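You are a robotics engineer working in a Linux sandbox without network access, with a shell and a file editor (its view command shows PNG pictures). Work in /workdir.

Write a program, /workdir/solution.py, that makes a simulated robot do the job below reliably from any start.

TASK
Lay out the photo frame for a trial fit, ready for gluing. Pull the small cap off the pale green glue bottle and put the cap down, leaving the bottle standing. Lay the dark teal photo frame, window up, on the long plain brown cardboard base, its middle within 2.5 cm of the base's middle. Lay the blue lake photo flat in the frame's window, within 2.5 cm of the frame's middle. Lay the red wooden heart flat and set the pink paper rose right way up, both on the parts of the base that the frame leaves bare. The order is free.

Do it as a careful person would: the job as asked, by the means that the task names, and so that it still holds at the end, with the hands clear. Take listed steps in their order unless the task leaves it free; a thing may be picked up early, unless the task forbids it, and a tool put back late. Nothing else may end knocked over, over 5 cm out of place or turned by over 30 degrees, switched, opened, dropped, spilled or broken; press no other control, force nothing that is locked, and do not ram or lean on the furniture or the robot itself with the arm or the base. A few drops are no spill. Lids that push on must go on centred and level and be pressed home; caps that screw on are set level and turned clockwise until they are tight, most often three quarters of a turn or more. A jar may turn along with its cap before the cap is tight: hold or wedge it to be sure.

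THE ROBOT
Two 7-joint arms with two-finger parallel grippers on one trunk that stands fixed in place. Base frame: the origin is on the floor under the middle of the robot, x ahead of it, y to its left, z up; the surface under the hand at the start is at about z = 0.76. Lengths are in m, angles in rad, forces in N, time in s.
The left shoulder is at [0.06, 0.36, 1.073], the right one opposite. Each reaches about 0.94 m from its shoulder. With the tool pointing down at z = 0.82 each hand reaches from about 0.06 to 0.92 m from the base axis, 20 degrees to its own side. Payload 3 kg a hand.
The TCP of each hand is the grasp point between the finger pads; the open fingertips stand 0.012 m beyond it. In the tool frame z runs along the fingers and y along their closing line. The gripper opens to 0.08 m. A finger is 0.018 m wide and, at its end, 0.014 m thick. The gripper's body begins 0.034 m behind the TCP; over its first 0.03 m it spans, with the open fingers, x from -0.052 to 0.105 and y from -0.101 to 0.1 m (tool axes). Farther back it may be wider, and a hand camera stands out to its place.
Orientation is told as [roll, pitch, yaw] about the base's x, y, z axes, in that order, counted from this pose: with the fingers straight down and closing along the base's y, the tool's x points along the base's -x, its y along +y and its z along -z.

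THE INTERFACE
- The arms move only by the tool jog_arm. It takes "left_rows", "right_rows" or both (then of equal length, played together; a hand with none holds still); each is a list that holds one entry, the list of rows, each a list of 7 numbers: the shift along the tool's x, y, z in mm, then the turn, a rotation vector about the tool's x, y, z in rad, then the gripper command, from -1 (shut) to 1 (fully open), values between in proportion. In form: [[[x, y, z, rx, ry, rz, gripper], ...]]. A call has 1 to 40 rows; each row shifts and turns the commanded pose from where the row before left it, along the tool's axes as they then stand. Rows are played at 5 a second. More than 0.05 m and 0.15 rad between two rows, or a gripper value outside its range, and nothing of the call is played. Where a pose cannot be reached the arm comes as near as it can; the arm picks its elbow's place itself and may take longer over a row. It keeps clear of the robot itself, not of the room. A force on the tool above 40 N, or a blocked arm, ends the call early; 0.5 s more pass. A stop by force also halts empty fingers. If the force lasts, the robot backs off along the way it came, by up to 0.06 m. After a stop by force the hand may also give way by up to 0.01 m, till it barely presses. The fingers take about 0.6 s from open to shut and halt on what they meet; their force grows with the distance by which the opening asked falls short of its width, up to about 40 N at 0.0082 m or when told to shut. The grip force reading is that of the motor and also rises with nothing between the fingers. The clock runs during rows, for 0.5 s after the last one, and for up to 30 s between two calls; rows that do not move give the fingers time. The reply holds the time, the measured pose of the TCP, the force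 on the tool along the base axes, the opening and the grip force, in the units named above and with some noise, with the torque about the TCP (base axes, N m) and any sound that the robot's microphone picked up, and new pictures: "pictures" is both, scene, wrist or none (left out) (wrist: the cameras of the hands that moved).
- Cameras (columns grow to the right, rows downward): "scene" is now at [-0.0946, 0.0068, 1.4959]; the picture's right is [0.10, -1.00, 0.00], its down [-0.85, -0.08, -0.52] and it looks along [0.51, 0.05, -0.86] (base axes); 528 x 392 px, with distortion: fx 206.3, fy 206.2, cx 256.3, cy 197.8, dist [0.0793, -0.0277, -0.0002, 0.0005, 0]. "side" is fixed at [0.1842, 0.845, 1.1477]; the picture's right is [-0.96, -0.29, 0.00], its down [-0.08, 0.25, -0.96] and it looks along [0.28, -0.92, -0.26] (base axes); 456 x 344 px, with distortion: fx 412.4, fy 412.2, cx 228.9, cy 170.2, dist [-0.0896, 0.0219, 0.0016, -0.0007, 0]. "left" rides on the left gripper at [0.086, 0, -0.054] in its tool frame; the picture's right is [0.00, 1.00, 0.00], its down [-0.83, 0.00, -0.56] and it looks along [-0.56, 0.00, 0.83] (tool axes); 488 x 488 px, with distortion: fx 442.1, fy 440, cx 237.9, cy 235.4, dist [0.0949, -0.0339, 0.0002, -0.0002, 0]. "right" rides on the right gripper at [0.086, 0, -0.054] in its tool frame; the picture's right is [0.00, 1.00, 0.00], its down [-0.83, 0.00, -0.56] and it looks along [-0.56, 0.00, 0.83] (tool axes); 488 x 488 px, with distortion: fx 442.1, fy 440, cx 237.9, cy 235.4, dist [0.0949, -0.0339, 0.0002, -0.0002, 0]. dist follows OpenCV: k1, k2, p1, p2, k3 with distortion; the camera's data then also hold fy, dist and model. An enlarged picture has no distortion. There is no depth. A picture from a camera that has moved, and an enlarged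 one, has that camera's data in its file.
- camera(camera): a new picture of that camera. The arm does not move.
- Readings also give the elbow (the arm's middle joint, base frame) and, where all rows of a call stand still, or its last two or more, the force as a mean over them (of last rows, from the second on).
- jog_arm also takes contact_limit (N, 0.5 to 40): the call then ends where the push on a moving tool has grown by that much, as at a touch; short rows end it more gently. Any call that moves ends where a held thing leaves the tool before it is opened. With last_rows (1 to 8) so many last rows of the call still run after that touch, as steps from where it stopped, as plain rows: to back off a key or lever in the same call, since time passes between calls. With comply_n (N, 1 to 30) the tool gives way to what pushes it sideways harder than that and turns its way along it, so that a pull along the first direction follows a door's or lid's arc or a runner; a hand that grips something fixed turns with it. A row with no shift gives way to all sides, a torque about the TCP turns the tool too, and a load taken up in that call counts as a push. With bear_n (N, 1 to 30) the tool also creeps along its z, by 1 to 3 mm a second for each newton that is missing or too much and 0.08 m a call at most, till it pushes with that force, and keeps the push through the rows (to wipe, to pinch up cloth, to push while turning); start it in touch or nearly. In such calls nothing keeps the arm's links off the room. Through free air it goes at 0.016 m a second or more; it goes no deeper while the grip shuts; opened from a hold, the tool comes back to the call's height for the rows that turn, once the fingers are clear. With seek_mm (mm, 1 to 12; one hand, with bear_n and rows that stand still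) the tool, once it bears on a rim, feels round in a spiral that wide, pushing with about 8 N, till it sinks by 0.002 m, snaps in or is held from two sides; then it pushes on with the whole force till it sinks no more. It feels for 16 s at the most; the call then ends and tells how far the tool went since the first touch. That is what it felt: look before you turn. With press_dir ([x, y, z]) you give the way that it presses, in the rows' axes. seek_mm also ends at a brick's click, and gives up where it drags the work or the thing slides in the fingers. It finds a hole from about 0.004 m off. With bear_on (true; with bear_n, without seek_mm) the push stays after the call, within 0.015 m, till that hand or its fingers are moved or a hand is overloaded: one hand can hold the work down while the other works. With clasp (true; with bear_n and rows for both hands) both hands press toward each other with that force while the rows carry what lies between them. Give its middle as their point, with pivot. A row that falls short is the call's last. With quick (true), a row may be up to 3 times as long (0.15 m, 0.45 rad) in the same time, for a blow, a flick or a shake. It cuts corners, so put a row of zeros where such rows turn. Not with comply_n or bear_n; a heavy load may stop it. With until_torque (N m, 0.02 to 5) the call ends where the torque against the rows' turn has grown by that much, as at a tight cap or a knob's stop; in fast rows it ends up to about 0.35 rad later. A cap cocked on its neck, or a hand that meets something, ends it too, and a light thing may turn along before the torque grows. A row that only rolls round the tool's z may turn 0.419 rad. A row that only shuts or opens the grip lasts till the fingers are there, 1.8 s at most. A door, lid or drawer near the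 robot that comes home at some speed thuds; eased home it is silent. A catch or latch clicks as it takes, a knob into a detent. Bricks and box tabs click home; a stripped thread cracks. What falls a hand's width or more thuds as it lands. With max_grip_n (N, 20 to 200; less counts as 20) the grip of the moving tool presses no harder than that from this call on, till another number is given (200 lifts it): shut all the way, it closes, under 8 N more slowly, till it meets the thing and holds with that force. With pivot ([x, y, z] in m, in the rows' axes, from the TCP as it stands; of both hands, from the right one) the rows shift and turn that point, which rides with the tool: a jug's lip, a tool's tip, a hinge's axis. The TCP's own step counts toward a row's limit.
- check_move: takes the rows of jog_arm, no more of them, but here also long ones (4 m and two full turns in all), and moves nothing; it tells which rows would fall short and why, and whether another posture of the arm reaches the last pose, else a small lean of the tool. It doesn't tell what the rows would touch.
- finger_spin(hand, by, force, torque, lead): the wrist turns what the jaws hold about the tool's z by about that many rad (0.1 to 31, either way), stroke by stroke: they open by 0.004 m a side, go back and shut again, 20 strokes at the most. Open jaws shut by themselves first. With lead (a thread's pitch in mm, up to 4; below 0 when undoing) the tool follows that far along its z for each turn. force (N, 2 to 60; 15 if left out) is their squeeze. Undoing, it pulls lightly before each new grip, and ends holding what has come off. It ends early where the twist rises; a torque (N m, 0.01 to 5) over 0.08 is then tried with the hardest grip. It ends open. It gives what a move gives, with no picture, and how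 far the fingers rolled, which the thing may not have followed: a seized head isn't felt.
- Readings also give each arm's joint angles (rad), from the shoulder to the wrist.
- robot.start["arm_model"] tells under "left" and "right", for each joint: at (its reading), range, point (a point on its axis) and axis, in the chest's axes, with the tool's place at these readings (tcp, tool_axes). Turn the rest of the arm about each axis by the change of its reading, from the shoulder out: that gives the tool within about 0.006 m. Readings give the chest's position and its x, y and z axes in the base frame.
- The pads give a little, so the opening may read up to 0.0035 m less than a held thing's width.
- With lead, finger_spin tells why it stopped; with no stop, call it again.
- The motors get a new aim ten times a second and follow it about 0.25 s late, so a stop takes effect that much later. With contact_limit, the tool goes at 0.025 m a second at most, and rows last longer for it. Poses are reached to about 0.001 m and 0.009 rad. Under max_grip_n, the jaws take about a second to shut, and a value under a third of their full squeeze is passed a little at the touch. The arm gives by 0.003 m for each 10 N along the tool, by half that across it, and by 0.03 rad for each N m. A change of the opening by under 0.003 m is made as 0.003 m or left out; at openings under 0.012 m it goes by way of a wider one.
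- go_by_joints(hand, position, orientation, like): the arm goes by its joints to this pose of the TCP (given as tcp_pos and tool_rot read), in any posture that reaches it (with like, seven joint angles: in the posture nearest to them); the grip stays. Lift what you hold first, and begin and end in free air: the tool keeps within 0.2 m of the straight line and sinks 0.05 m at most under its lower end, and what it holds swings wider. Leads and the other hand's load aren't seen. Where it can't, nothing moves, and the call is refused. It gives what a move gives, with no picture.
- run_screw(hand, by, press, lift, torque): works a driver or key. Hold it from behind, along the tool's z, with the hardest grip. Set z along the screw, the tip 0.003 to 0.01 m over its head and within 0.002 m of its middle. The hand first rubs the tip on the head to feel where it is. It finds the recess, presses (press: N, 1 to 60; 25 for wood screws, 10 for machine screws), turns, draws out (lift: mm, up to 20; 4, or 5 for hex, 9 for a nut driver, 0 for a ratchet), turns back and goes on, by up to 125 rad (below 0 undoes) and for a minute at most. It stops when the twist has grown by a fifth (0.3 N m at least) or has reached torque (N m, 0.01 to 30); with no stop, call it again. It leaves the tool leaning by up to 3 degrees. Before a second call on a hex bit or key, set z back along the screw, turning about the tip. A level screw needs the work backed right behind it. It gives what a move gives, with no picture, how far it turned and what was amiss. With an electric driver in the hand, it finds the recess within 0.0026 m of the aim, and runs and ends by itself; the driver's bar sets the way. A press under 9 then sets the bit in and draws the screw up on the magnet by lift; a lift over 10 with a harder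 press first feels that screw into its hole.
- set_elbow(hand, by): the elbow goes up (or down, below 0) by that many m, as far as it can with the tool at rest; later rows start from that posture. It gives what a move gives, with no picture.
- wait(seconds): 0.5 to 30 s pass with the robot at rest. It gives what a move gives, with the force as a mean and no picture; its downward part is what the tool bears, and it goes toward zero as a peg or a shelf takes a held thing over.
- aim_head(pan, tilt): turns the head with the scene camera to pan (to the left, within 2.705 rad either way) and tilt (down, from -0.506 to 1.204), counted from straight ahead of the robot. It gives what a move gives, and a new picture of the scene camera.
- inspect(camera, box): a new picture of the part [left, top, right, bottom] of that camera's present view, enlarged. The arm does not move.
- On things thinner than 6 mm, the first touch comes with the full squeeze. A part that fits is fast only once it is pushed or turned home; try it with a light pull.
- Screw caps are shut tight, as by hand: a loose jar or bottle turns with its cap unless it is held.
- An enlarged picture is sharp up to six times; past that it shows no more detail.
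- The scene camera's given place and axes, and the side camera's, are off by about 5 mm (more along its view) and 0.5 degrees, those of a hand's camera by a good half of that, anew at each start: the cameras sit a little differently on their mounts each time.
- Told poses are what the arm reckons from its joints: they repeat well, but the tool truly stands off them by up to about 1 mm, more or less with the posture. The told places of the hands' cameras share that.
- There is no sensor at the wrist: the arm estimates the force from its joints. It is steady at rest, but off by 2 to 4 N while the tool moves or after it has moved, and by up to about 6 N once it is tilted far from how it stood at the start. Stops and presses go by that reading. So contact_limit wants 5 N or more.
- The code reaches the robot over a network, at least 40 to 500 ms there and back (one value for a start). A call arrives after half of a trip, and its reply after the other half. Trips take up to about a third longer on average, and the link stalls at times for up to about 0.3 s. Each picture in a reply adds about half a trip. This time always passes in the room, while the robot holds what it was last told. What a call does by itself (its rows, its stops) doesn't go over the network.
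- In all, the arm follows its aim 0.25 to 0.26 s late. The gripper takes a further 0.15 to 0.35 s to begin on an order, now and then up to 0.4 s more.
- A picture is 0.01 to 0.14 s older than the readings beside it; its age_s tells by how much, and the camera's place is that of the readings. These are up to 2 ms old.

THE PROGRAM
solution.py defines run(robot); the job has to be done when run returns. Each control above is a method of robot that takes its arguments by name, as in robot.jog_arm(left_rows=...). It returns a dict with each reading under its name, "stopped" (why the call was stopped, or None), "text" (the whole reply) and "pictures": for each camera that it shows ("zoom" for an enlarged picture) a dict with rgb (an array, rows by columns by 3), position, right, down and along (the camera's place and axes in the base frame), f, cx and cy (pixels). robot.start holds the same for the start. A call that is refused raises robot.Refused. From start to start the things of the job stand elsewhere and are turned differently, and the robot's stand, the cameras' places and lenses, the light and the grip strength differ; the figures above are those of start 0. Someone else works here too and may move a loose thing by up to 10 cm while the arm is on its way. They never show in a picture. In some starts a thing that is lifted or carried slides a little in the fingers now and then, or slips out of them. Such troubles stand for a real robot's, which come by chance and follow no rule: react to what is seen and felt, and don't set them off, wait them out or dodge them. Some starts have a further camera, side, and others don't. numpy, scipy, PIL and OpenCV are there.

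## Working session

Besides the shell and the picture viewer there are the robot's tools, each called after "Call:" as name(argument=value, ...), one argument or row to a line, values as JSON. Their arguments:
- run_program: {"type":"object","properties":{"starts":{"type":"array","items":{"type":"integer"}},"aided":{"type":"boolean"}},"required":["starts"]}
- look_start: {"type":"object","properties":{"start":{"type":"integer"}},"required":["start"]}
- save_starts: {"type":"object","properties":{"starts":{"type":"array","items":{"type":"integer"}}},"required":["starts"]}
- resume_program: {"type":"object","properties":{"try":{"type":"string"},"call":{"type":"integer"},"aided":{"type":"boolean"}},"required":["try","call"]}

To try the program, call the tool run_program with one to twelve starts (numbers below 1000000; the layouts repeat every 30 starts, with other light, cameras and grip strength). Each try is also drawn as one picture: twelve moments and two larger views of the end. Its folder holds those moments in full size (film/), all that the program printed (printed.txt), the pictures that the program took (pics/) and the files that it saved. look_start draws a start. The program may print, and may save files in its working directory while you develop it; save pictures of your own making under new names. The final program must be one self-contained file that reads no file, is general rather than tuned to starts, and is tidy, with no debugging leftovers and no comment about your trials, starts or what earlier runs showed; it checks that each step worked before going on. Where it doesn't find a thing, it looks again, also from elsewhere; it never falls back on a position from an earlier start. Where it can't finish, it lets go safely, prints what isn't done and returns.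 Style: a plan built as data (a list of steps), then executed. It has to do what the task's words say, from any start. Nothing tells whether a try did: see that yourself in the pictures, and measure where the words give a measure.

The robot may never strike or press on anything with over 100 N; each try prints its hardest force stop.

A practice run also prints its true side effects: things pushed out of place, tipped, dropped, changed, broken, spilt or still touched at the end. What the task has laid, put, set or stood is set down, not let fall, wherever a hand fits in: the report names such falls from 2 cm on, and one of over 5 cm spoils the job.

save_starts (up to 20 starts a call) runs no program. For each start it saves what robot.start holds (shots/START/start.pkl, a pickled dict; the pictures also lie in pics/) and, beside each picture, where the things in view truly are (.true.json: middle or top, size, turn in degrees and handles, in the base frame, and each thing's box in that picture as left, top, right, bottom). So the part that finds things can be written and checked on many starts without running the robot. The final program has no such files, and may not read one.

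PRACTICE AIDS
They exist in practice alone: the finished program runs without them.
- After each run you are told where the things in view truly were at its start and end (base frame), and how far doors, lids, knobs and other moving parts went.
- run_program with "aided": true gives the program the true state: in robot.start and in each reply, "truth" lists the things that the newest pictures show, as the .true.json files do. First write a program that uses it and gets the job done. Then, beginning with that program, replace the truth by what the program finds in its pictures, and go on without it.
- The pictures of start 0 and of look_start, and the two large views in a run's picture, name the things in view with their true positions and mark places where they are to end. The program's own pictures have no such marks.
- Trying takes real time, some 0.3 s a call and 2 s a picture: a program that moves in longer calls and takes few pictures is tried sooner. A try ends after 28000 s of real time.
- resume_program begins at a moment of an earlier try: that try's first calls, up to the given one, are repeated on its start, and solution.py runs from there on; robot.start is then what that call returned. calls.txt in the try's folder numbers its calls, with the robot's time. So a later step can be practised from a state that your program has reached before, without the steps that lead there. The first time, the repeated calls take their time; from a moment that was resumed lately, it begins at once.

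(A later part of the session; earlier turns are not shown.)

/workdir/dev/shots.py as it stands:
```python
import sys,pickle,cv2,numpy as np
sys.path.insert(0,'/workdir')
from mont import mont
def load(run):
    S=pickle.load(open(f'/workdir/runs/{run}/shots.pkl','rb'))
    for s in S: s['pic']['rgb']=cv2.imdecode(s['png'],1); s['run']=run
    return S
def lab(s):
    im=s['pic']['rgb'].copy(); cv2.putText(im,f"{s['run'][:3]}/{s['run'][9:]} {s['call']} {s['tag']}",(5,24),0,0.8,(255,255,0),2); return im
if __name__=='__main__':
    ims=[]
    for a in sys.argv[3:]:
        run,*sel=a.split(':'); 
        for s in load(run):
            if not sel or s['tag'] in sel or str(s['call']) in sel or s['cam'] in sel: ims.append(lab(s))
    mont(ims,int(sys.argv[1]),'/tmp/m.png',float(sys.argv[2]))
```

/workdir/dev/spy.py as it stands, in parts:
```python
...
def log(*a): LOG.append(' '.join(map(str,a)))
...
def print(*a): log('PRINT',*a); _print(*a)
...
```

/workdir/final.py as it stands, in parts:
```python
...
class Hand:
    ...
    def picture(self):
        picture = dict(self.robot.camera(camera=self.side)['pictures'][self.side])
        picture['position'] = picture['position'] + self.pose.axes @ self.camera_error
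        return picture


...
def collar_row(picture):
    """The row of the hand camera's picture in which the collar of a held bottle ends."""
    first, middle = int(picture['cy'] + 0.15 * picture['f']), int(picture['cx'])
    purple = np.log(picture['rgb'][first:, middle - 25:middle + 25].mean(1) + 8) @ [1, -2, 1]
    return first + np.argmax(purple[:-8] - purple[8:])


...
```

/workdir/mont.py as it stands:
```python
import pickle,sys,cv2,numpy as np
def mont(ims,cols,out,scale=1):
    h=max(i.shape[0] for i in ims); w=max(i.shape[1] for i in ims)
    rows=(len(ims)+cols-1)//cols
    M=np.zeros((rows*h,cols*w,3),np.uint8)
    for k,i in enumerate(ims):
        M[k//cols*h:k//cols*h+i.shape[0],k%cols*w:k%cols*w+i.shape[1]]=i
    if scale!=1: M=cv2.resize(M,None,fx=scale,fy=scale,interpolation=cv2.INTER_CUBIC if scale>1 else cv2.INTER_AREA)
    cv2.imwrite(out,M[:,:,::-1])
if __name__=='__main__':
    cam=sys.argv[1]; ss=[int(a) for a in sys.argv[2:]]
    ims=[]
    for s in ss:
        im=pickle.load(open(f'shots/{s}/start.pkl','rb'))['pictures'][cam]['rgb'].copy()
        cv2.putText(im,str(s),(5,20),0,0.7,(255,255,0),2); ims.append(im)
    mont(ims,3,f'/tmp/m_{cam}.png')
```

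```bash
cd /workdir; grep -n -A60 "STEP hold the bottle" runs/022_start18/log.txt | cut -c1-200 | head -70; echo ------; grep -n -B32 -A12 "pull the cap off and put it down: the right" runs/022_start10/log.txt | cut -c1-200; tail -22 runs/022_start10/log.txt | cut -c1-200
```

```text
21:STEP hold the bottle 14
22-  15 t=30.8 jog l n=17 p=[0.6829, 0.1055, 0.9561] F=[0.8, 1.0, 0.6] op=0.08 
23- see 16 bottle 0.83 [ 0.7539 -0.0037  0.76  ] 0.0 err [ 2.9 -1.7  0. ] -0.0 
24-  17 t=34.2 jog l n=9 p=[0.7124, 0.0646, 0.8375] F=[2.2, 1.4, 2.0] op=0.08 
25- see 18 bottle 0.69 [ 0.7555 -0.0061  0.76  ] 0.0 err [ 4.5 -4.1  0. ] -0.0 
26-  19 t=36.5 jog l n=3 p=[0.7322, 0.0289, 0.833] F=[1.0, 1.9, 1.8] op=0.08 
27- see 20 bottle 0.79 [ 0.7552 -0.006   0.76  ] 0.0 err [ 4.2 -4.   0. ] -0.0 
28-  21 t=40.1 jog l n=10 p=[0.754, -0.0036, 0.8288] F=[1.3, 0.2, 1.7] op=0.08 
29-  22 t=43.3 jog l n=4 p=[0.7539, -0.0035, 0.8288] F=[1.0, 0.2, 1.8] op=0.0378 
30-  24 t=45.2 jog l n=2 p=[0.7535, -0.0031, 0.8425] F=[2.4, 0.4, -0.5] op=0.0378 
31-  26 t=47.3 jog l n=2 p=[0.745, 0.0083, 0.8421] F=[2.4, 0.3, 0.3] op=0.0378 
32-  28 t=49.3 jog l n=2 p=[0.7336, 0.0195, 0.8422] F=[0.7, 0.6, 0.6] op=0.0378 
33-  30 t=51.3 jog l n=2 p=[0.7253, 0.0312, 0.8422] F=[1.0, -1.2, 4.1] op=0.0378 
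34-  32 t=53.4 jog l n=2 p=[0.715, 0.0432, 0.8423] F=[2.0, -0.9, 3.9] op=0.0378 
35-  34 t=55.2 jog l n=2 p=[0.7056, 0.0552, 0.8422] F=[2.7, -1.1, 3.6] op=0.0378 
36-  36 t=57.2 jog l n=2 p=[0.6954, 0.0663, 0.8424] F=[1.9, -0.4, 3.7] op=0.0378 
37-  38 t=59.2 jog l n=2 p=[0.6864, 0.0782, 0.8423] F=[2.4, -0.9, 6.5] op=0.0378 
38-  40 t=61.2 jog l n=2 p=[0.6751, 0.0898, 0.8423] F=[1.6, -1.1, 5.8] op=0.0378 
39-  42 t=63.2 jog l n=2 p=[0.6672, 0.1012, 0.8426] F=[3.0, -1.4, 7.8] op=0.0378 
40-  44 t=65.2 jog l n=2 p=[0.6583, 0.1149, 0.8437] F=[5.3, 1.3, 9.8] op=0.0378 
41-  46 t=67.1 jog l n=2 p=[0.6465, 0.1259, 0.8415] F=[5.0, 3.4, 9.7] op=0.0378 
42-PRINT Trying to hold the bottle: the bottle has shifted in the fingers.
43-  48 t=69.4 jog l n=4 p=[0.6461, 0.1255, 0.8415] F=[3.9, 3.9, 10.0] op=0.0378 
44-  49 t=70.9 jog l n=40 p=[0.6454, 0.1258, 0.8414] F=[1.4, 1.0, 3.4] op=0.0378 stopped in row 3 (left hand): the force on the tool changed by as much as was asked; the commanded pose now lies on the
45-  50 t=72.0 jog l n=1 p=[0.6448, 0.1237, 0.8441] F=[0.7, 0.1, -0.1] op=0.0378 
46-  51 t=74.0 jog l n=40 p=[0.645, 0.124, 0.8417] F=[1.8, 0.8, 2.3] op=0.0378 stopped in row 5 (left hand): the force on the tool changed by as much as was asked; the commanded pose now lies on the r
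47-  52 t=75.0 jog l n=1 p=[0.645, 0.1243, 0.8446] F=[2.1, 1.2, -0.8] op=0.0378 
48-  53 t=77.1 jog l n=40 p=[0.6448, 0.1242, 0.8415] F=[1.6, 0.7, 1.0] op=0.0378 stopped in row 6 (left hand): the force on the tool changed by as much as was asked; the commanded pose now lies on the
49-  54 t=78.2 jog l n=1 p=[0.6447, 0.1244, 0.8419] F=[1.9, -0.1, 0.2] op=0.0378 
50-  55 t=79.9 jog l n=2 p=[0.6448, 0.1244, 0.8421] F=[1.8, 0.0, 1.1] op=0.0797 
51-  56 t=83.6 jog l n=14 p=[0.6267, 0.1804, 0.9703] F=[2.4, 0.2, 1.7] op=0.0797 
52-  57 t=86.8 jog r n=12 p=[0.4191, -0.45, 1.1501] F=[1.7, 2.0, 0.7] op=0.08 
53-  58 t=91.2 jog l n=17 p=[0.4191, 0.4488, 1.1501] F=[-0.7, -0.6, 0.7] op=0.0797 
54- survey bottle 0.00 NONE
55-  64 t=99.2 jog l n=13 p=[0.7415, 0.0887, 1.0093] F=[0.3, -0.5, -0.5] op=0.0797 
56- see 65 bottle 0.00 NONE 
57-  66 t=102.1 jog l n=6 p=[0.7241, 0.2992, 1.0094] F=[-0.1, -0.6, 0.2] op=0.0797 
58- see 67 bottle 0.00 NONE 
59-  68 t=105.3 jog l n=7 p=[0.4748, 0.2995, 1.01] F=[-0.1, 0.5, 0.8] op=0.0797 
60- see 69 bottle 0.00 NONE 
61-  70 t=108.1 jog l n=6 p=[0.4903, 0.0881, 1.0087] F=[0.5, -0.2, 0.2] op=0.0797 
62- see 71 bottle 0.27 NONE 
63-  72 t=111.7 jog l n=6 p=[0.6416, -0.0903, 1.0088] F=[0.5, 0.4, -1.1] op=0.0797 
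64- see 73 bottle 0.00 NONE 
65-  74 t=115.4 jog l n=7 p=[0.6239, 0.1495, 1.0085] F=[0.8, -1.4, -1.1] op=0.0797 
66- see 75 bottle 0.23 NONE 
67-PRINT Trying to hold the bottle: the bottle was not found.
68-  76 t=119.1 jog l n=10 p=[0.4195, 0.4502, 1.1498] F=[-0.8, -0.9, -0.3] op=0.0797 
69- survey bottle 0.00 NONE
70-  82 t=127.2 jog l n=13 p=[0.7828, 0.131, 1.0072] F=[1.0, -0.2, 0.8] op=0.0797 
71- see 83 bottle 0.00 NONE 
72-  84 t=130.3 jog l n=7 p=[0.7819, 0.4, 1.009] F=[-0.3, -0.3, 0.9] op=0.0797 
73- see 85 bottle 0.00 NONE 
74-  86 t=133.5 jog l n=7 p=[0.5325, 0.4017, 1.0078] F=[-0.5, 0.3, -0.2] op=0.0797 
75- see 87 bottle 0.37 [0.5769 0.2782 0.76  ] 0.0 err [-55.1 118.2   4. ] 0.0 
76-  88 t=138.3 go_ l n=0 p=[0.5031, 0.3799, 0.9703] F=[0.6, -0.4, -0.1] op=0.0797 
77-  89 t=139.6 jog l n=2 p=[0.503, 0.3799, 0.9569] F=[1.0, -1.7, 1.1] op=0.0797 
78- see 90 bottle 0.36 [0.5855 0.248  0.76  ] 0.0 err [-46.5  88.    4. ] 0.0 
79-  91 t=143.2 jog l n=10 p=[0.5429, 0.3142, 0.8373] F=[2.4, 1.3, 0.3] op=0.0797 
80- see 92 bottle 0.22 NONE 
81-PRINT Trying to hold the bottle: the bottle is no longer where it was seen.
------
52-  62 t=63.3 jog l n=1 p=[0.5561, 0.2474, 0.8425] F=[-2.0, -0.5, -2.1] op=0.0376 
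53-  63 t=65.0 jog l n=2 p=[0.5561, 0.2473, 0.8425] F=[-2.1, -0.4, -1.0] op=0.0799 
54-  64 t=68.4 jog l n=14 p=[0.5471, 0.3057, 0.9704] F=[-2.3, -0.9, -2.2] op=0.0799 
55-  65 t=71.5 jog r n=12 p=[0.4189, -0.4506, 1.1503] F=[1.7, -0.3, -0.6] op=0.0799 
56-  66 t=75.3 jog l n=16 p=[0.4211, 0.449, 1.1508] F=[0.0, -0.3, -1.3] op=0.0799 
57- survey bottle 0.67 [0.554 0.252 0.76 ] 0.0 err [-4.  4.  0.] 0.0
58-  72 t=81.5 jog l n=17 p=[0.4854, 0.3587, 0.9566] F=[-2.2, -0.2, -0.7] op=0.0799 
59- see 73 bottle 0.86 [0.5614 0.2465 0.76  ] 0.0 err [ 3.4 -1.5  0. ] 0.0 
60-  74 t=84.3 jog l n=9 p=[0.5191, 0.3139, 0.8376] F=[-2.3, 1.1, -2.2] op=0.0799 
61- see 75 bottle 0.58 [0.5642 0.2416 0.76  ] 0.0 err [ 6.2 -6.4  0. ] 0.0 
62-  76 t=85.8 jog l n=3 p=[0.5411, 0.2795, 0.8334] F=[-4.2, 0.7, -2.4] op=0.0799 
63- see 77 bottle 0.67 [0.5625 0.2432 0.76  ] 0.0 err [ 4.5 -4.8  0. ] 0.0 
64-  78 t=88.7 jog l n=10 p=[0.5617, 0.2474, 0.8294] F=[-2.7, 0.2, -1.9] op=0.0799 
65-  79 t=91.7 jog l n=4 p=[0.5617, 0.2473, 0.8295] F=[-2.7, 0.3, -1.8] op=0.0376 
66-  81 t=92.9 jog l n=2 p=[0.5615, 0.2466, 0.8413] F=[-2.5, -0.5, -2.8] op=0.0376 
67-  83 t=94.1 jog l n=2 p=[0.5502, 0.2571, 0.8423] F=[-1.7, 0.3, -1.8] op=0.0376 
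68-  85 t=95.3 jog l n=2 p=[0.5409, 0.2639, 0.8414] F=[-2.6, 0.6, -1.8] op=0.0376 
69-  87 t=96.5 jog l n=2 p=[0.5295, 0.2747, 0.8423] F=[-2.5, 0.5, -2.0] op=0.0376 
70-  89 t=97.8 jog l n=2 p=[0.5194, 0.2817, 0.8415] F=[-2.0, -1.1, -2.3] op=0.0376 
71-  91 t=99.0 jog l n=2 p=[0.5081, 0.2913, 0.8428] F=[-1.9, -2.1, -1.6] op=0.0376 
72-  93 t=100.4 jog l n=2 p=[0.4986, 0.3001, 0.8421] F=[-1.1, -0.7, -2.3] op=0.0376 
73-  95 t=103.6 jog l n=11 p=[0.4978, 0.2995, 0.8293] F=[-1.3, -1.1, 0.3] op=0.0376 
74-STEP pull the cap off and put it down 95
75-  96 t=108.3 go_ r n=0 p=[0.4977, 0.2659, 0.9696] F=[2.0, -2.1, -0.5] op=0.0799 
76-  97 t=109.8 jog r n=2 p=[0.4985, 0.2644, 0.9354] F=[3.0, -0.8, -1.7] op=0.035 
77- see 98 bottle 0.76 [0.4973 0.301  0.76  ] 0.0 err [-0.7 -1.   0. ] 0.0 
78-  99 t=111.5 jog r n=4 p=[0.4971, 0.2836, 0.9107] F=[1.9, -1.7, -0.2] op=0.035 
79-  100 t=114.4 jog r n=11 p=[0.497, 0.3006, 0.8862] F=[1.2, -1.6, -0.2] op=0.035 
80-  101 t=117.2 jog r n=4 p=[0.4973, 0.3006, 0.8865] F=[5.2, -1.0, -0.9] op=0.0129 
81-  102 t=119.8 jog r n=10 p=[0.4964, 0.3014, 0.9133] F=[1.7, 0.2, -0.7] op=0.0129 
82-  103 t=121.2 jog r n=4 p=[0.4455, 0.271, 0.9148] F=[1.9, -0.3, 0.1] op=0.0129 
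83-  104 t=123.5 jog r n=8 p=[0.4452, 0.2704, 0.8251] F=[2.7, -1.3, -1.4] op=0.0 stopped in row 7 (right hand): the held thing left the tool; the commanded pose is now the measured one
84:PRINT Trying to pull the cap off and put it down: the right hand did not get there: stopped in row 7 (right hand): the held thing left the tool; the commanded pose is now the measured one.
85-  105 t=124.9 jog r n=4 p=[0.4452, 0.2705, 0.8252] F=[2.6, -1.3, -1.5] op=0.0 
86-  106 t=126.5 jog r n=2 p=[0.4452, 0.2705, 0.8252] F=[2.8, -1.1, -1.5] op=0.0201 
87-  107 t=129.5 jog r n=12 p=[0.4454, 0.2528, 0.9702] F=[2.6, -0.2, -1.6] op=0.0201 
88-STEP lay the frame on the base 107
89-  108 t=132.4 jog r n=11 p=[0.6292, -0.1407, 1.0084] F=[1.5, 1.5, -1.2] op=0.0799 
90- see 109 base 0.91 [ 0.6292 -0.2613  0.76  ] 85.0 err [0.2 0.7 0. ] 0.0 
91- see 109 heart 0.91 [ 0.7412 -0.2843  0.76  ] 174.0 err [-1.8 -2.3  0. ] -2.0 
92-  110 t=135.7 go_ r n=0 p=[0.3687, -0.0059, 0.9701] F=[2.5, 1.4, -1.1] op=0.0799 
93-  111 t=136.9 jog r n=3 p=[0.3683, -0.006, 0.926] F=[0.5, 0.2, 1.0] op=0.0799 
94- see 112 frame 0.93 [ 0.4288 -0.0057  0.76  ] 0.1 err [-2.2  0.3  0. ] 0.1 
95- window [-0.9 -1.3] [1.  1.  1.  0.9] 1.002 seated False
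96-  113 t=139.8 jog r n=9 p=[0.4297, -0.0505, 0.8026] F=[-0.3, 0.1, -0.5] op=0.0399 
  226 t=311.9 jog l n=2 p=[0.753, 0.1051, 0.8423] F=[-4.3, 2.3, -3.4] op=0.0376 
  228 t=315.0 jog l n=11 p=[0.7527, 0.1052, 0.8292] F=[-5.1, 2.6, -0.6] op=0.0376 
  229 t=316.4 jog l n=2 p=[0.7526, 0.1054, 0.8287] F=[-5.1, 2.0, -1.9] op=0.0799 
  230 t=318.4 jog l n=7 p=[0.682, 0.1416, 0.8368] F=[-4.0, 1.8, -3.0] op=0.0799 
 see 231 bottle 0.48 [0.7617 0.1032 0.76  ] 0.0 err [10.7 -2.8  0. ] -0.0 
STEP take the left hand clear 231
  232 t=323.4 jog l n=20 p=[0.4209, 0.4486, 1.151] F=[-0.2, -0.9, 0.5] op=0.0799 
STEP look over the finished work 232
  233 t=325.5 jog r n=6 p=[0.5268, -0.3178, 1.0076] F=[2.3, 0.2, -1.7] op=0.0795 
 see 234 frame 0.62 [ 0.6286 -0.26    0.77  ] -5.8 err [-1.4 -0.   0. ] 0.2 
 see 234 base 0.57 [ 0.631  -0.2606  0.76  ] 85.1 err [2.  1.4 0. ] 0.1 
 see 234 heart 0.90 [ 0.6381 -0.1755  0.77  ] 114.0 err [-0.9  2.5  0. ] -1.0 
 see 234 rose 0.79 [ 0.6204 -0.3435  0.77  ] 0.0 err [-0.6  1.5  0. ] 0.0 
  235 t=327.3 jog r n=3 p=[0.5698, -0.2696, 0.9362] F=[1.9, -0.7, -1.1] op=0.0795 
 see 236 frame 0.63 [ 0.6287 -0.2606  0.77  ] -5.7 err [-1.3 -0.6  0. ] 0.3 
 see 236 photo 0.75 [ 0.634  -0.2598  0.774 ] -5.2 err [0.2 0.2 0. ] -0.4  corners [14, 14, 14, 14] top 17
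 window [-0.8 -0.3] [0.9 1.  1.  1. ] 1.003 seated True
STEP take the right hand clear 236
  237 t=328.8 jog r n=1 p=[0.5691, -0.2693, 0.9697] F=[1.8, -0.8, -2.8] op=0.0795 
  238 t=330.9 go_ r n=0 p=[0.4198, -0.4499, 1.15] F=[1.8, -0.5, -2.3] op=0.0795 
  239 t=331.9 jog r n=2 p=[0.4201, -0.4499, 1.1499] F=[1.9, -0.4, -2.2] op=0.0795 
PRINT Not done: pull the cap off and put it down.
```

```bash
cd /workdir; grep -n -B5 -A5 "above\|40 N\|overload" runs/022_start7/log.txt | cut -c1-260 | head -40; grep -n "stopped" runs/022_start7/log.txt | cut -c1-200; echo; grep -n -B12 -A5 "fell short" runs/022_start20/log.txt | cut -c1-200
```

```text
141- see 134 heart 0.87 [ 0.7702 -0.1903  0.77  ] 39.0 err [ 1.2 -0.3  0. ] -1.0 
142-STEP set the rose on the base 134
143-  135 t=252.6 jog r n=9 p=[0.5155, -0.2518, 0.8611] F=[1.5, -0.2, 1.0] op=0.0798 
144- see 136 rose 0.81 [ 0.4976 -0.2544  0.76  ] 0.0 err [-0.4 -2.4  0. ] 0.0 
145-  137 t=255.2 jog r n=6 p=[0.4979, -0.2546, 0.7893] F=[0.3, -0.5, 1.0] op=0.0428 
146:  138 t=259.3 jog r n=21 p=[0.4978, -0.2541, 0.772] F=[0.2, 0.0, 2.1] op=0.0428 stopped in row 17 (right hand): the force on the tool passed its limit at 40 N (the readings are from after the stop); the commanded pose is now the measured one
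147-  139 t=260.2 jog r n=1 p=[0.4975, -0.2538, 0.7752] F=[0.3, -0.6, 1.1] op=0.0428 
148-  140 t=262.3 jog r n=9 p=[0.4979, -0.2541, 0.772] F=[0.2, -0.7, 0.0] op=0.0428 stopped in row 7 (right hand): the force on the tool changed by as much as was asked; the commanded pose now lies on the row's line, as far along as the tool got
149-  141 t=263.3 jog r n=1 p=[0.498, -0.2538, 0.7731] F=[0.4, -0.7, 0.8] op=0.0428 
150-  142 t=265.9 jog r n=4 p=[0.498, -0.2539, 0.773] F=[0.3, -0.7, 0.9] op=0.0233 
151-  143 t=268.9 jog r n=11 p=[0.6046, -0.2228, 0.8028] F=[-0.1, -0.2, 1.2] op=0.0233 
85:  88 t=150.1 jog r n=17 p=[0.8045, -0.0607, 0.7746] F=[1.7, 1.8, 2.1] op=0.0237 stopped in row 15 (right hand): the force on the tool changed by as much as was asked; the commanded pose now lies on
87:  90 t=153.0 jog r n=9 p=[0.8047, -0.0605, 0.7748] F=[0.9, 0.4, 2.5] op=0.0237 stopped in row 5 (right hand): the force on the tool changed by as much as was asked; the commanded pose now lies on t
116:  114 t=211.7 jog r n=29 p=[0.6916, -0.2176, 0.7872] F=[0.7, 1.2, 4.2] op=0.0235 stopped in row 12 (right hand): the force on the tool changed by as much as was asked; the commanded pose now lies 
118:  116 t=214.8 jog r n=21 p=[0.6918, -0.2177, 0.7874] F=[0.7, -0.1, 2.4] op=0.0235 stopped in row 6 (right hand): the force on the tool changed by as much as was asked; the commanded pose now lies 
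129:  124 t=229.2 jog r n=21 p=[0.8079, -0.3673, 0.7722] F=[-0.8, -0.2, 1.0] op=0.05 stopped in row 18 (right hand): the force on the tool changed by as much as was asked; the commanded pose now lies 
131:  126 t=232.4 jog r n=9 p=[0.8081, -0.3674, 0.7722] F=[0.7, -0.5, 0.9] op=0.05 stopped in row 8 (right hand): the force on the tool changed by as much as was asked; the commanded pose now lies on 
146:  138 t=259.3 jog r n=21 p=[0.4978, -0.2541, 0.772] F=[0.2, 0.0, 2.1] op=0.0428 stopped in row 17 (right hand): the force on the tool passed its limit at 40 N (the readings are from after the stop
148:  140 t=262.3 jog r n=9 p=[0.4979, -0.2541, 0.772] F=[0.2, -0.7, 0.0] op=0.0428 stopped in row 7 (right hand): the force on the tool changed by as much as was asked; the commanded pose now lies on
152:  144 t=273.5 jog r n=17 p=[0.6052, -0.2231, 0.7833] F=[0.9, -0.3, 2.2] op=0.0233 stopped in row 17 (right hand): the force on the tool changed by as much as was asked; the commanded pose now lies

92- edge 0.427 -> 0.4185
93-  111 t=147.7 jog r n=2 p=[0.4888, 0.0199, 0.9697] F=[-1.4, -0.4, -0.6] op=0.08 
94-  112 t=150.8 jog r n=10 p=[0.7824, -0.0033, 0.892] F=[-1.5, -0.2, 1.3] op=0.08 
95- see 113 photo 0.75 [ 0.7979 -0.0097  0.76  ] 7.5 err [-2.1  0.3  0. ] 0.4  corners [0, 0, 0, 0] top 2
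96- window [-0.7 -1.1] [1.  1.  1.  0.9] 1.004 seated False
97-  114 t=153.3 jog r n=7 p=[0.8017, -0.0092, 0.7871] F=[-2.5, -1.1, 0.9] op=0.0236 
98-  115 t=157.1 jog r n=17 p=[0.8031, -0.0084, 0.7757] F=[-0.2, 1.0, 0.6] op=0.0236 stopped in row 16 (right hand): the force on the tool changed by as much as was asked; the commanded pose now lies 
99-  116 t=158.2 jog r n=2 p=[0.8031, -0.0087, 0.7784] F=[-0.5, -0.4, -0.3] op=0.0236 
100-  117 t=160.4 jog r n=10 p=[0.8033, -0.0083, 0.7759] F=[-0.9, -0.9, 1.8] op=0.0236 stopped in row 7 (right hand): the force on the tool changed by as much as was asked; the commanded pose now lies
101-  119 t=169.3 jog r n=40 p=[0.532, 0.0368, 0.7758] F=[4.0, -1.5, 15.9] op=0.0236 
102-  120 t=172.2 jog r n=11 p=[0.4444, 0.0385, 0.7758] F=[4.7, 0.6, 16.5] op=0.0236 
103-  121 t=173.6 jog r n=4 p=[0.4421, 0.0373, 0.7982] F=[-2.7, -0.5, 0.1] op=0.0236 
104:PRINT Trying to lay the photo in the window: the right hand did not get there: it fell short.
105-  122 t=176.9 jog r n=13 p=[0.4288, 0.037, 0.9705] F=[-1.5, -1.2, 0.2] op=0.0236 
106-  123 t=178.6 jog r n=5 p=[0.4674, 0.022, 0.8878] F=[-1.0, -0.1, 1.7] op=0.08 
107- see 124 photo 0.64 [0.437  0.0372 0.76  ] 0.6 err [-2.3  0.2  1. ] 0.6  corners [-1, -1, 0, 0] top 2
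108- window [-0.7 -1.1] [1.  1.  1.  0.9] 1.004 seated False
109-  125 t=180.5 jog r n=4 p=[0.4793, 0.0198, 0.9267] F=[-0.7, -0.3, -0.4] op=0.08 
```

```bash
cd /workdir/dev; python3 shots.py 7 0.5 022_start18:23:25:27:29:31:33:35:37:39:41:43:45:47 022_start10:231; cat > /tmp/t.py <<'E'
import sys; sys.path.insert(0,'/workdir/dev')
from shots import *
import final as S
for r in ('022_start18',):
    for s in load(r):
        if 22<s['call']<48: print(s['call'],S.collar_row(s['pic']),np.round(s['truth']['bottle'][0],4),np.round(s['truth']['cap'][0]-s['truth']['bottle'][0],4), np.round(s['pic']['position'],4))
E
python3 /tmp/t.py; cd ..; grep -h "n=40 p" runs/022_*/log.txt | grep " r " | grep -v stopped | cut -c1-120 | head -30
```

```text
23 398 [ 0.752 -0.001  0.76 ] [0.001 0.    0.109] [0.7299 0.0338 0.9206]
25 398 [ 0.752 -0.001  0.773] [0.001 0.    0.109] [0.7295 0.034  0.9342]
27 397 [0.744 0.01  0.773] [0.    0.001 0.109] [0.7216 0.0457 0.9334]
29 395 [0.737 0.015 0.76 ] [-0.001  0.     0.109] [0.7113 0.057  0.9343]
31 395 [0.728 0.026 0.76 ] [-0.001  0.001  0.109] [0.7036 0.0703 0.9336]
33 395 [0.718 0.039 0.76 ] [-0.001  0.     0.109] [0.6943 0.083  0.9335]
35 394 [0.708 0.05  0.76 ] [-0.001  0.001  0.109] [0.6851 0.0952 0.9336]
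37 395 [0.698 0.061 0.76 ] [-0.001  0.001  0.109] [0.6767 0.1057 0.9341]
39 395 [0.688 0.073 0.76 ] [-0.001  0.001  0.109] [0.6674 0.1195 0.9335]
41 395 [0.678 0.084 0.76 ] [-0.001  0.001  0.109] [0.6582 0.1304 0.9337]
43 398 [0.67  0.096 0.759] [-0.002  0.002  0.11 ] [0.6504 0.1424 0.9341]
45 404 [0.661 0.108 0.758] [-0.006  0.011  0.109] [0.6424 0.1562 0.935 ]
47 448 [0.65  0.117 0.756] [-0.01   0.02   0.106] [0.6314 0.1675 0.9331]
  132 t=186.8 jog r n=40 p=[0.4944, 0.0052, 0.7737] F=[4.6, -1.5, 5.7] op=0.0234 
  98 t=149.8 jog r n=40 p=[0.3501, -0.0014, 0.7734] F=[2.2, -1.2, 7.1] op=0.0243 
  106 t=154.4 jog r n=40 p=[0.4049, 0.0018, 0.7736] F=[1.7, -2.6, 3.9] op=0.0235 
  119 t=156.5 jog r n=40 p=[0.5306, 0.0415, 0.7749] F=[2.7, 0.8, 9.5] op=0.0238 
  95 t=145.3 jog r n=40 p=[0.4751, 0.0394, 0.7735] F=[1.4, -0.5, 7.5] op=0.0235 
  172 t=314.1 jog r n=40 p=[0.5306, -0.0039, 0.7749] F=[5.8, 2.7, 12.3] op=0.024 
  119 t=169.3 jog r n=40 p=[0.532, 0.0368, 0.7758] F=[4.0, -1.5, 15.9] op=0.0236 
  99 t=158.7 jog r n=40 p=[0.5069, -0.0006, 0.7748] F=[4.3, 0.9, 9.7] op=0.024 
  132 t=178.6 jog r n=40 p=[0.3558, -0.0149, 0.7735] F=[3.2, 0.0, 4.3] op=0.0242 
  109 t=167.1 jog r n=40 p=[0.4289, -0.007, 0.7736] F=[2.5, -1.6, 4.0] op=0.0243 
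  110 t=171.2 jog r n=40 p=[0.5015, -0.009, 0.7752] F=[2.5, -2.0, 8.8] op=0.0243 
  92 t=162.2 jog r n=40 p=[0.5004, -0.0094, 0.7748] F=[4.4, -0.5, 10.8] op=0.0237 
```

View /tmp/m.png

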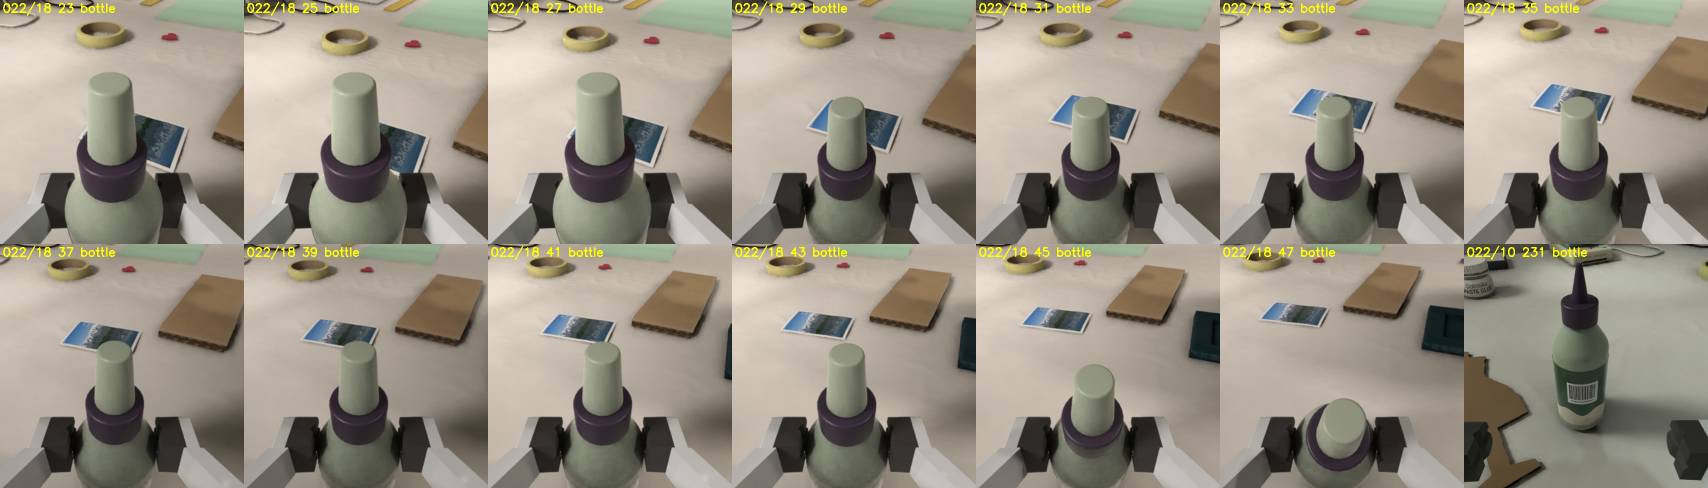

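```bash
cd /workdir/dev; cat > /tmp/t.py <<'E'
import sys,re,glob; sys.path.insert(0,'/workdir/dev')
from shots import *
import final as S
def collar(picture):
    row, column = int(picture['cy']), int(picture['cx'])
    purple = np.log(cv2.blur(picture['rgb'][row:, column - 100:column + 100], (7, 7)) + 8.0) @ [1, -2, 1]
    return purple > np.mean(np.percentile(purple, [40, 92]))
ims=[]
for r in sorted(glob.glob('/workdir/runs/02[12]_*')):
    r=r.split('/')[-1]; out=[]; ref=None; last=-9
    for s in load(r):
        if s['cam']!='left': continue
        p=s['pic']; b=s['truth']['bottle'][0]; c=s['truth']['cap'][0]
        rel=np.array([p['right'],p['down'],p['along']])@(b+[0,0,.1]-p['position'])
        if np.linalg.norm(rel)>0.095: ref=None; continue
        m=collar(p)
        if ref is None or s['call']-last>4 or s['tag']=='grip': ref=m; r0=rel; out.append('|'); ims.append(np.dstack([m*255]*3).astype(np.uint8)[:240])
        else:
            i=(m&ref).sum()/(m|ref).sum(); d=np.linalg.norm(rel-r0)*1000
            out.append(f'{i*100:.0f}'+(f'({d:.0f}mm)' if d>2.5 else ''))
        last=s['call']
    print(r,' '.join(out))
mont(ims,14,'/tmp/m.png',0.6)
E
python3 /tmp/t.py; python3 - <<'E'
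import json
t=json.load(open('/workdir/shots/10/pics/000_scene.true.json'))
t=t.get('things',t) if isinstance(t,dict) else t
for x in t:
    if 'cap' in x['name'] or 'rose' in x['name']: print(x)
E
ls /workdir/runs/022_start10 /workdir/runs/022_start10/pics | head -30
```

```text
021_start10 | 98 97 97 97 96 96 95 94 93 55 | 99 98 98 97 96 96 96 95 95 79 | 98 98 97 97 97 96 95 63(5mm) | 81 | 99 98 97 97 97 96 96 95 95 85
021_start5 | 98 98 99 98 98 97 96 96 95 | 99 98 97 97 97 97 97 96 90 | 99 98 17(13mm) 17(13mm) 17(13mm) 17(13mm) 18(13mm) | 63 | 99 98 97 97 97 97 96 97 76
022_start10 | 97 97 97 97 97 97 97 97 96 96 96 96 96 96 96 95 38(13mm) | 99 99 99 98 98 98 98 | 97 97 97 96 96 95 94 94 94 94 94 94 93 93 93 93 93 92 92 92 91 91 91
022_start13 | 98 98 98 97 97 97 97 97 96 96 97 97 97 97 | 49(13mm) | 96 96 97 96 95 94 93 92 92 93 93 93 94 94
022_start14 | 98 97 98 97 97 97 97 97 97 97 97 97 97 97 97 97 97 97 97 96 96 96 96 | 98 97 97 97 97 97 97 96 96 96 96 96 96 96 96 96 96 96 96 96 96 96 96
022_start15 | 98 97 97 97 97 96 95 95 94 94 93 93 93 93 93 93 92 93 92 92 91 91 91 91 91 90 90 90 90 | 97 97 96 97 96 96 96 95 95 95 94 94 94 94 94 93 93 93 92 92 92 91 91 90 90 90 90 89 90 90
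022_start16 | 98 98 98 97 97 97 96 97 96 96 96 95 95 95 96 96 96 | 98 98 98 97 97 96 95 95 95 94 94 94 95 96 95 95 95
022_start18 | 98 98 63(16mm) 63(16mm) 63(16mm) 63(16mm) 64(16mm) 64(16mm) 64(16mm) 63(17mm) 27(19mm) 7(21mm)
022_start20 | 97 97 97 97 96 96 95 94 93 93 93 92 92 91 91 91 91 91 91 91 90 90 90 90 89 90 89 89 89 | 99 99 99 98 98 98 97 96 96 96 96 95 95 95 95 95 95 95 95 95 94 94 93 93 93 92 92 92 91 91 91
022_start21 | 98 98 98 97 98 98 98 98 97 97 97 97 97 96 96 96 96 95 95 | 97 97 97 97 97 96 96 95 95 95 94 95 95 95 95 95 95 95 95
022_start24 | 97 97 97 97 97 97 96 96 95 95 94 95 94 94 94 93 93 93 94 94 95 95 94 94 94 93 93 | 98 98 98 98 98 98 98 98 98 98 98 98 98 98 97 97 97 97 97 97 96 96 96 96 96 95 96
022_start25 | 98 98 97 97 97 30(15mm) | 99 98 98 98 98 98 98 | 99 98 97 97 97 97 97 97 96 96 96(3mm)
022_start5 | 99 99 99 98 98 98 98 98 98 98 98 98 97 97 97 97 97 | 98 98 98 97 97 96 96 96 95 95 95 95 95 95 95 95
022_start7 | 99 98 98 98 98 98 98 97 97 97 97 97 97 97 96 | 97 97 97 97 96 96 95 95 94 94 94 94 94 93 93 94
{'name': 'rolled paper rose', 'centre': [0.581, -0.418, 0.766], 'size': [0.025, 0.024, 0.012], 'yaw': 37.0, 'tilt': 0, 'foot_top_z': [0.76, 0.772], 'box': [309, 196, 315, 201]}
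{'name': 'glue bottle cap', 'centre': [0.75, 0.106, 0.88], 'size': [0.015, 0.015, 0.023], 'yaw': 121.0, 'tilt': 0, 'foot_top_z': [0.869, 0.892], 'box': [170, 167, 175, 174]}
/workdir/runs/022_start10:
calls.txt
film
film.png
log.txt
pics
printed.txt
shots.pkl
solution.py

/workdir/runs/022_start10/pics:
000_left.json
000_left.png
000_right.json
000_right.png
000_scene.json
000_scene.png
000_side.json
000_side.png
003_scene.json
003_scene.png
004_zoom.json
004_zoom.png
005_zoom.json
005_zoom.png
006_zoom.json
006_zoom.png
007_zoom.json
007_zoom.png
011_right.json
```

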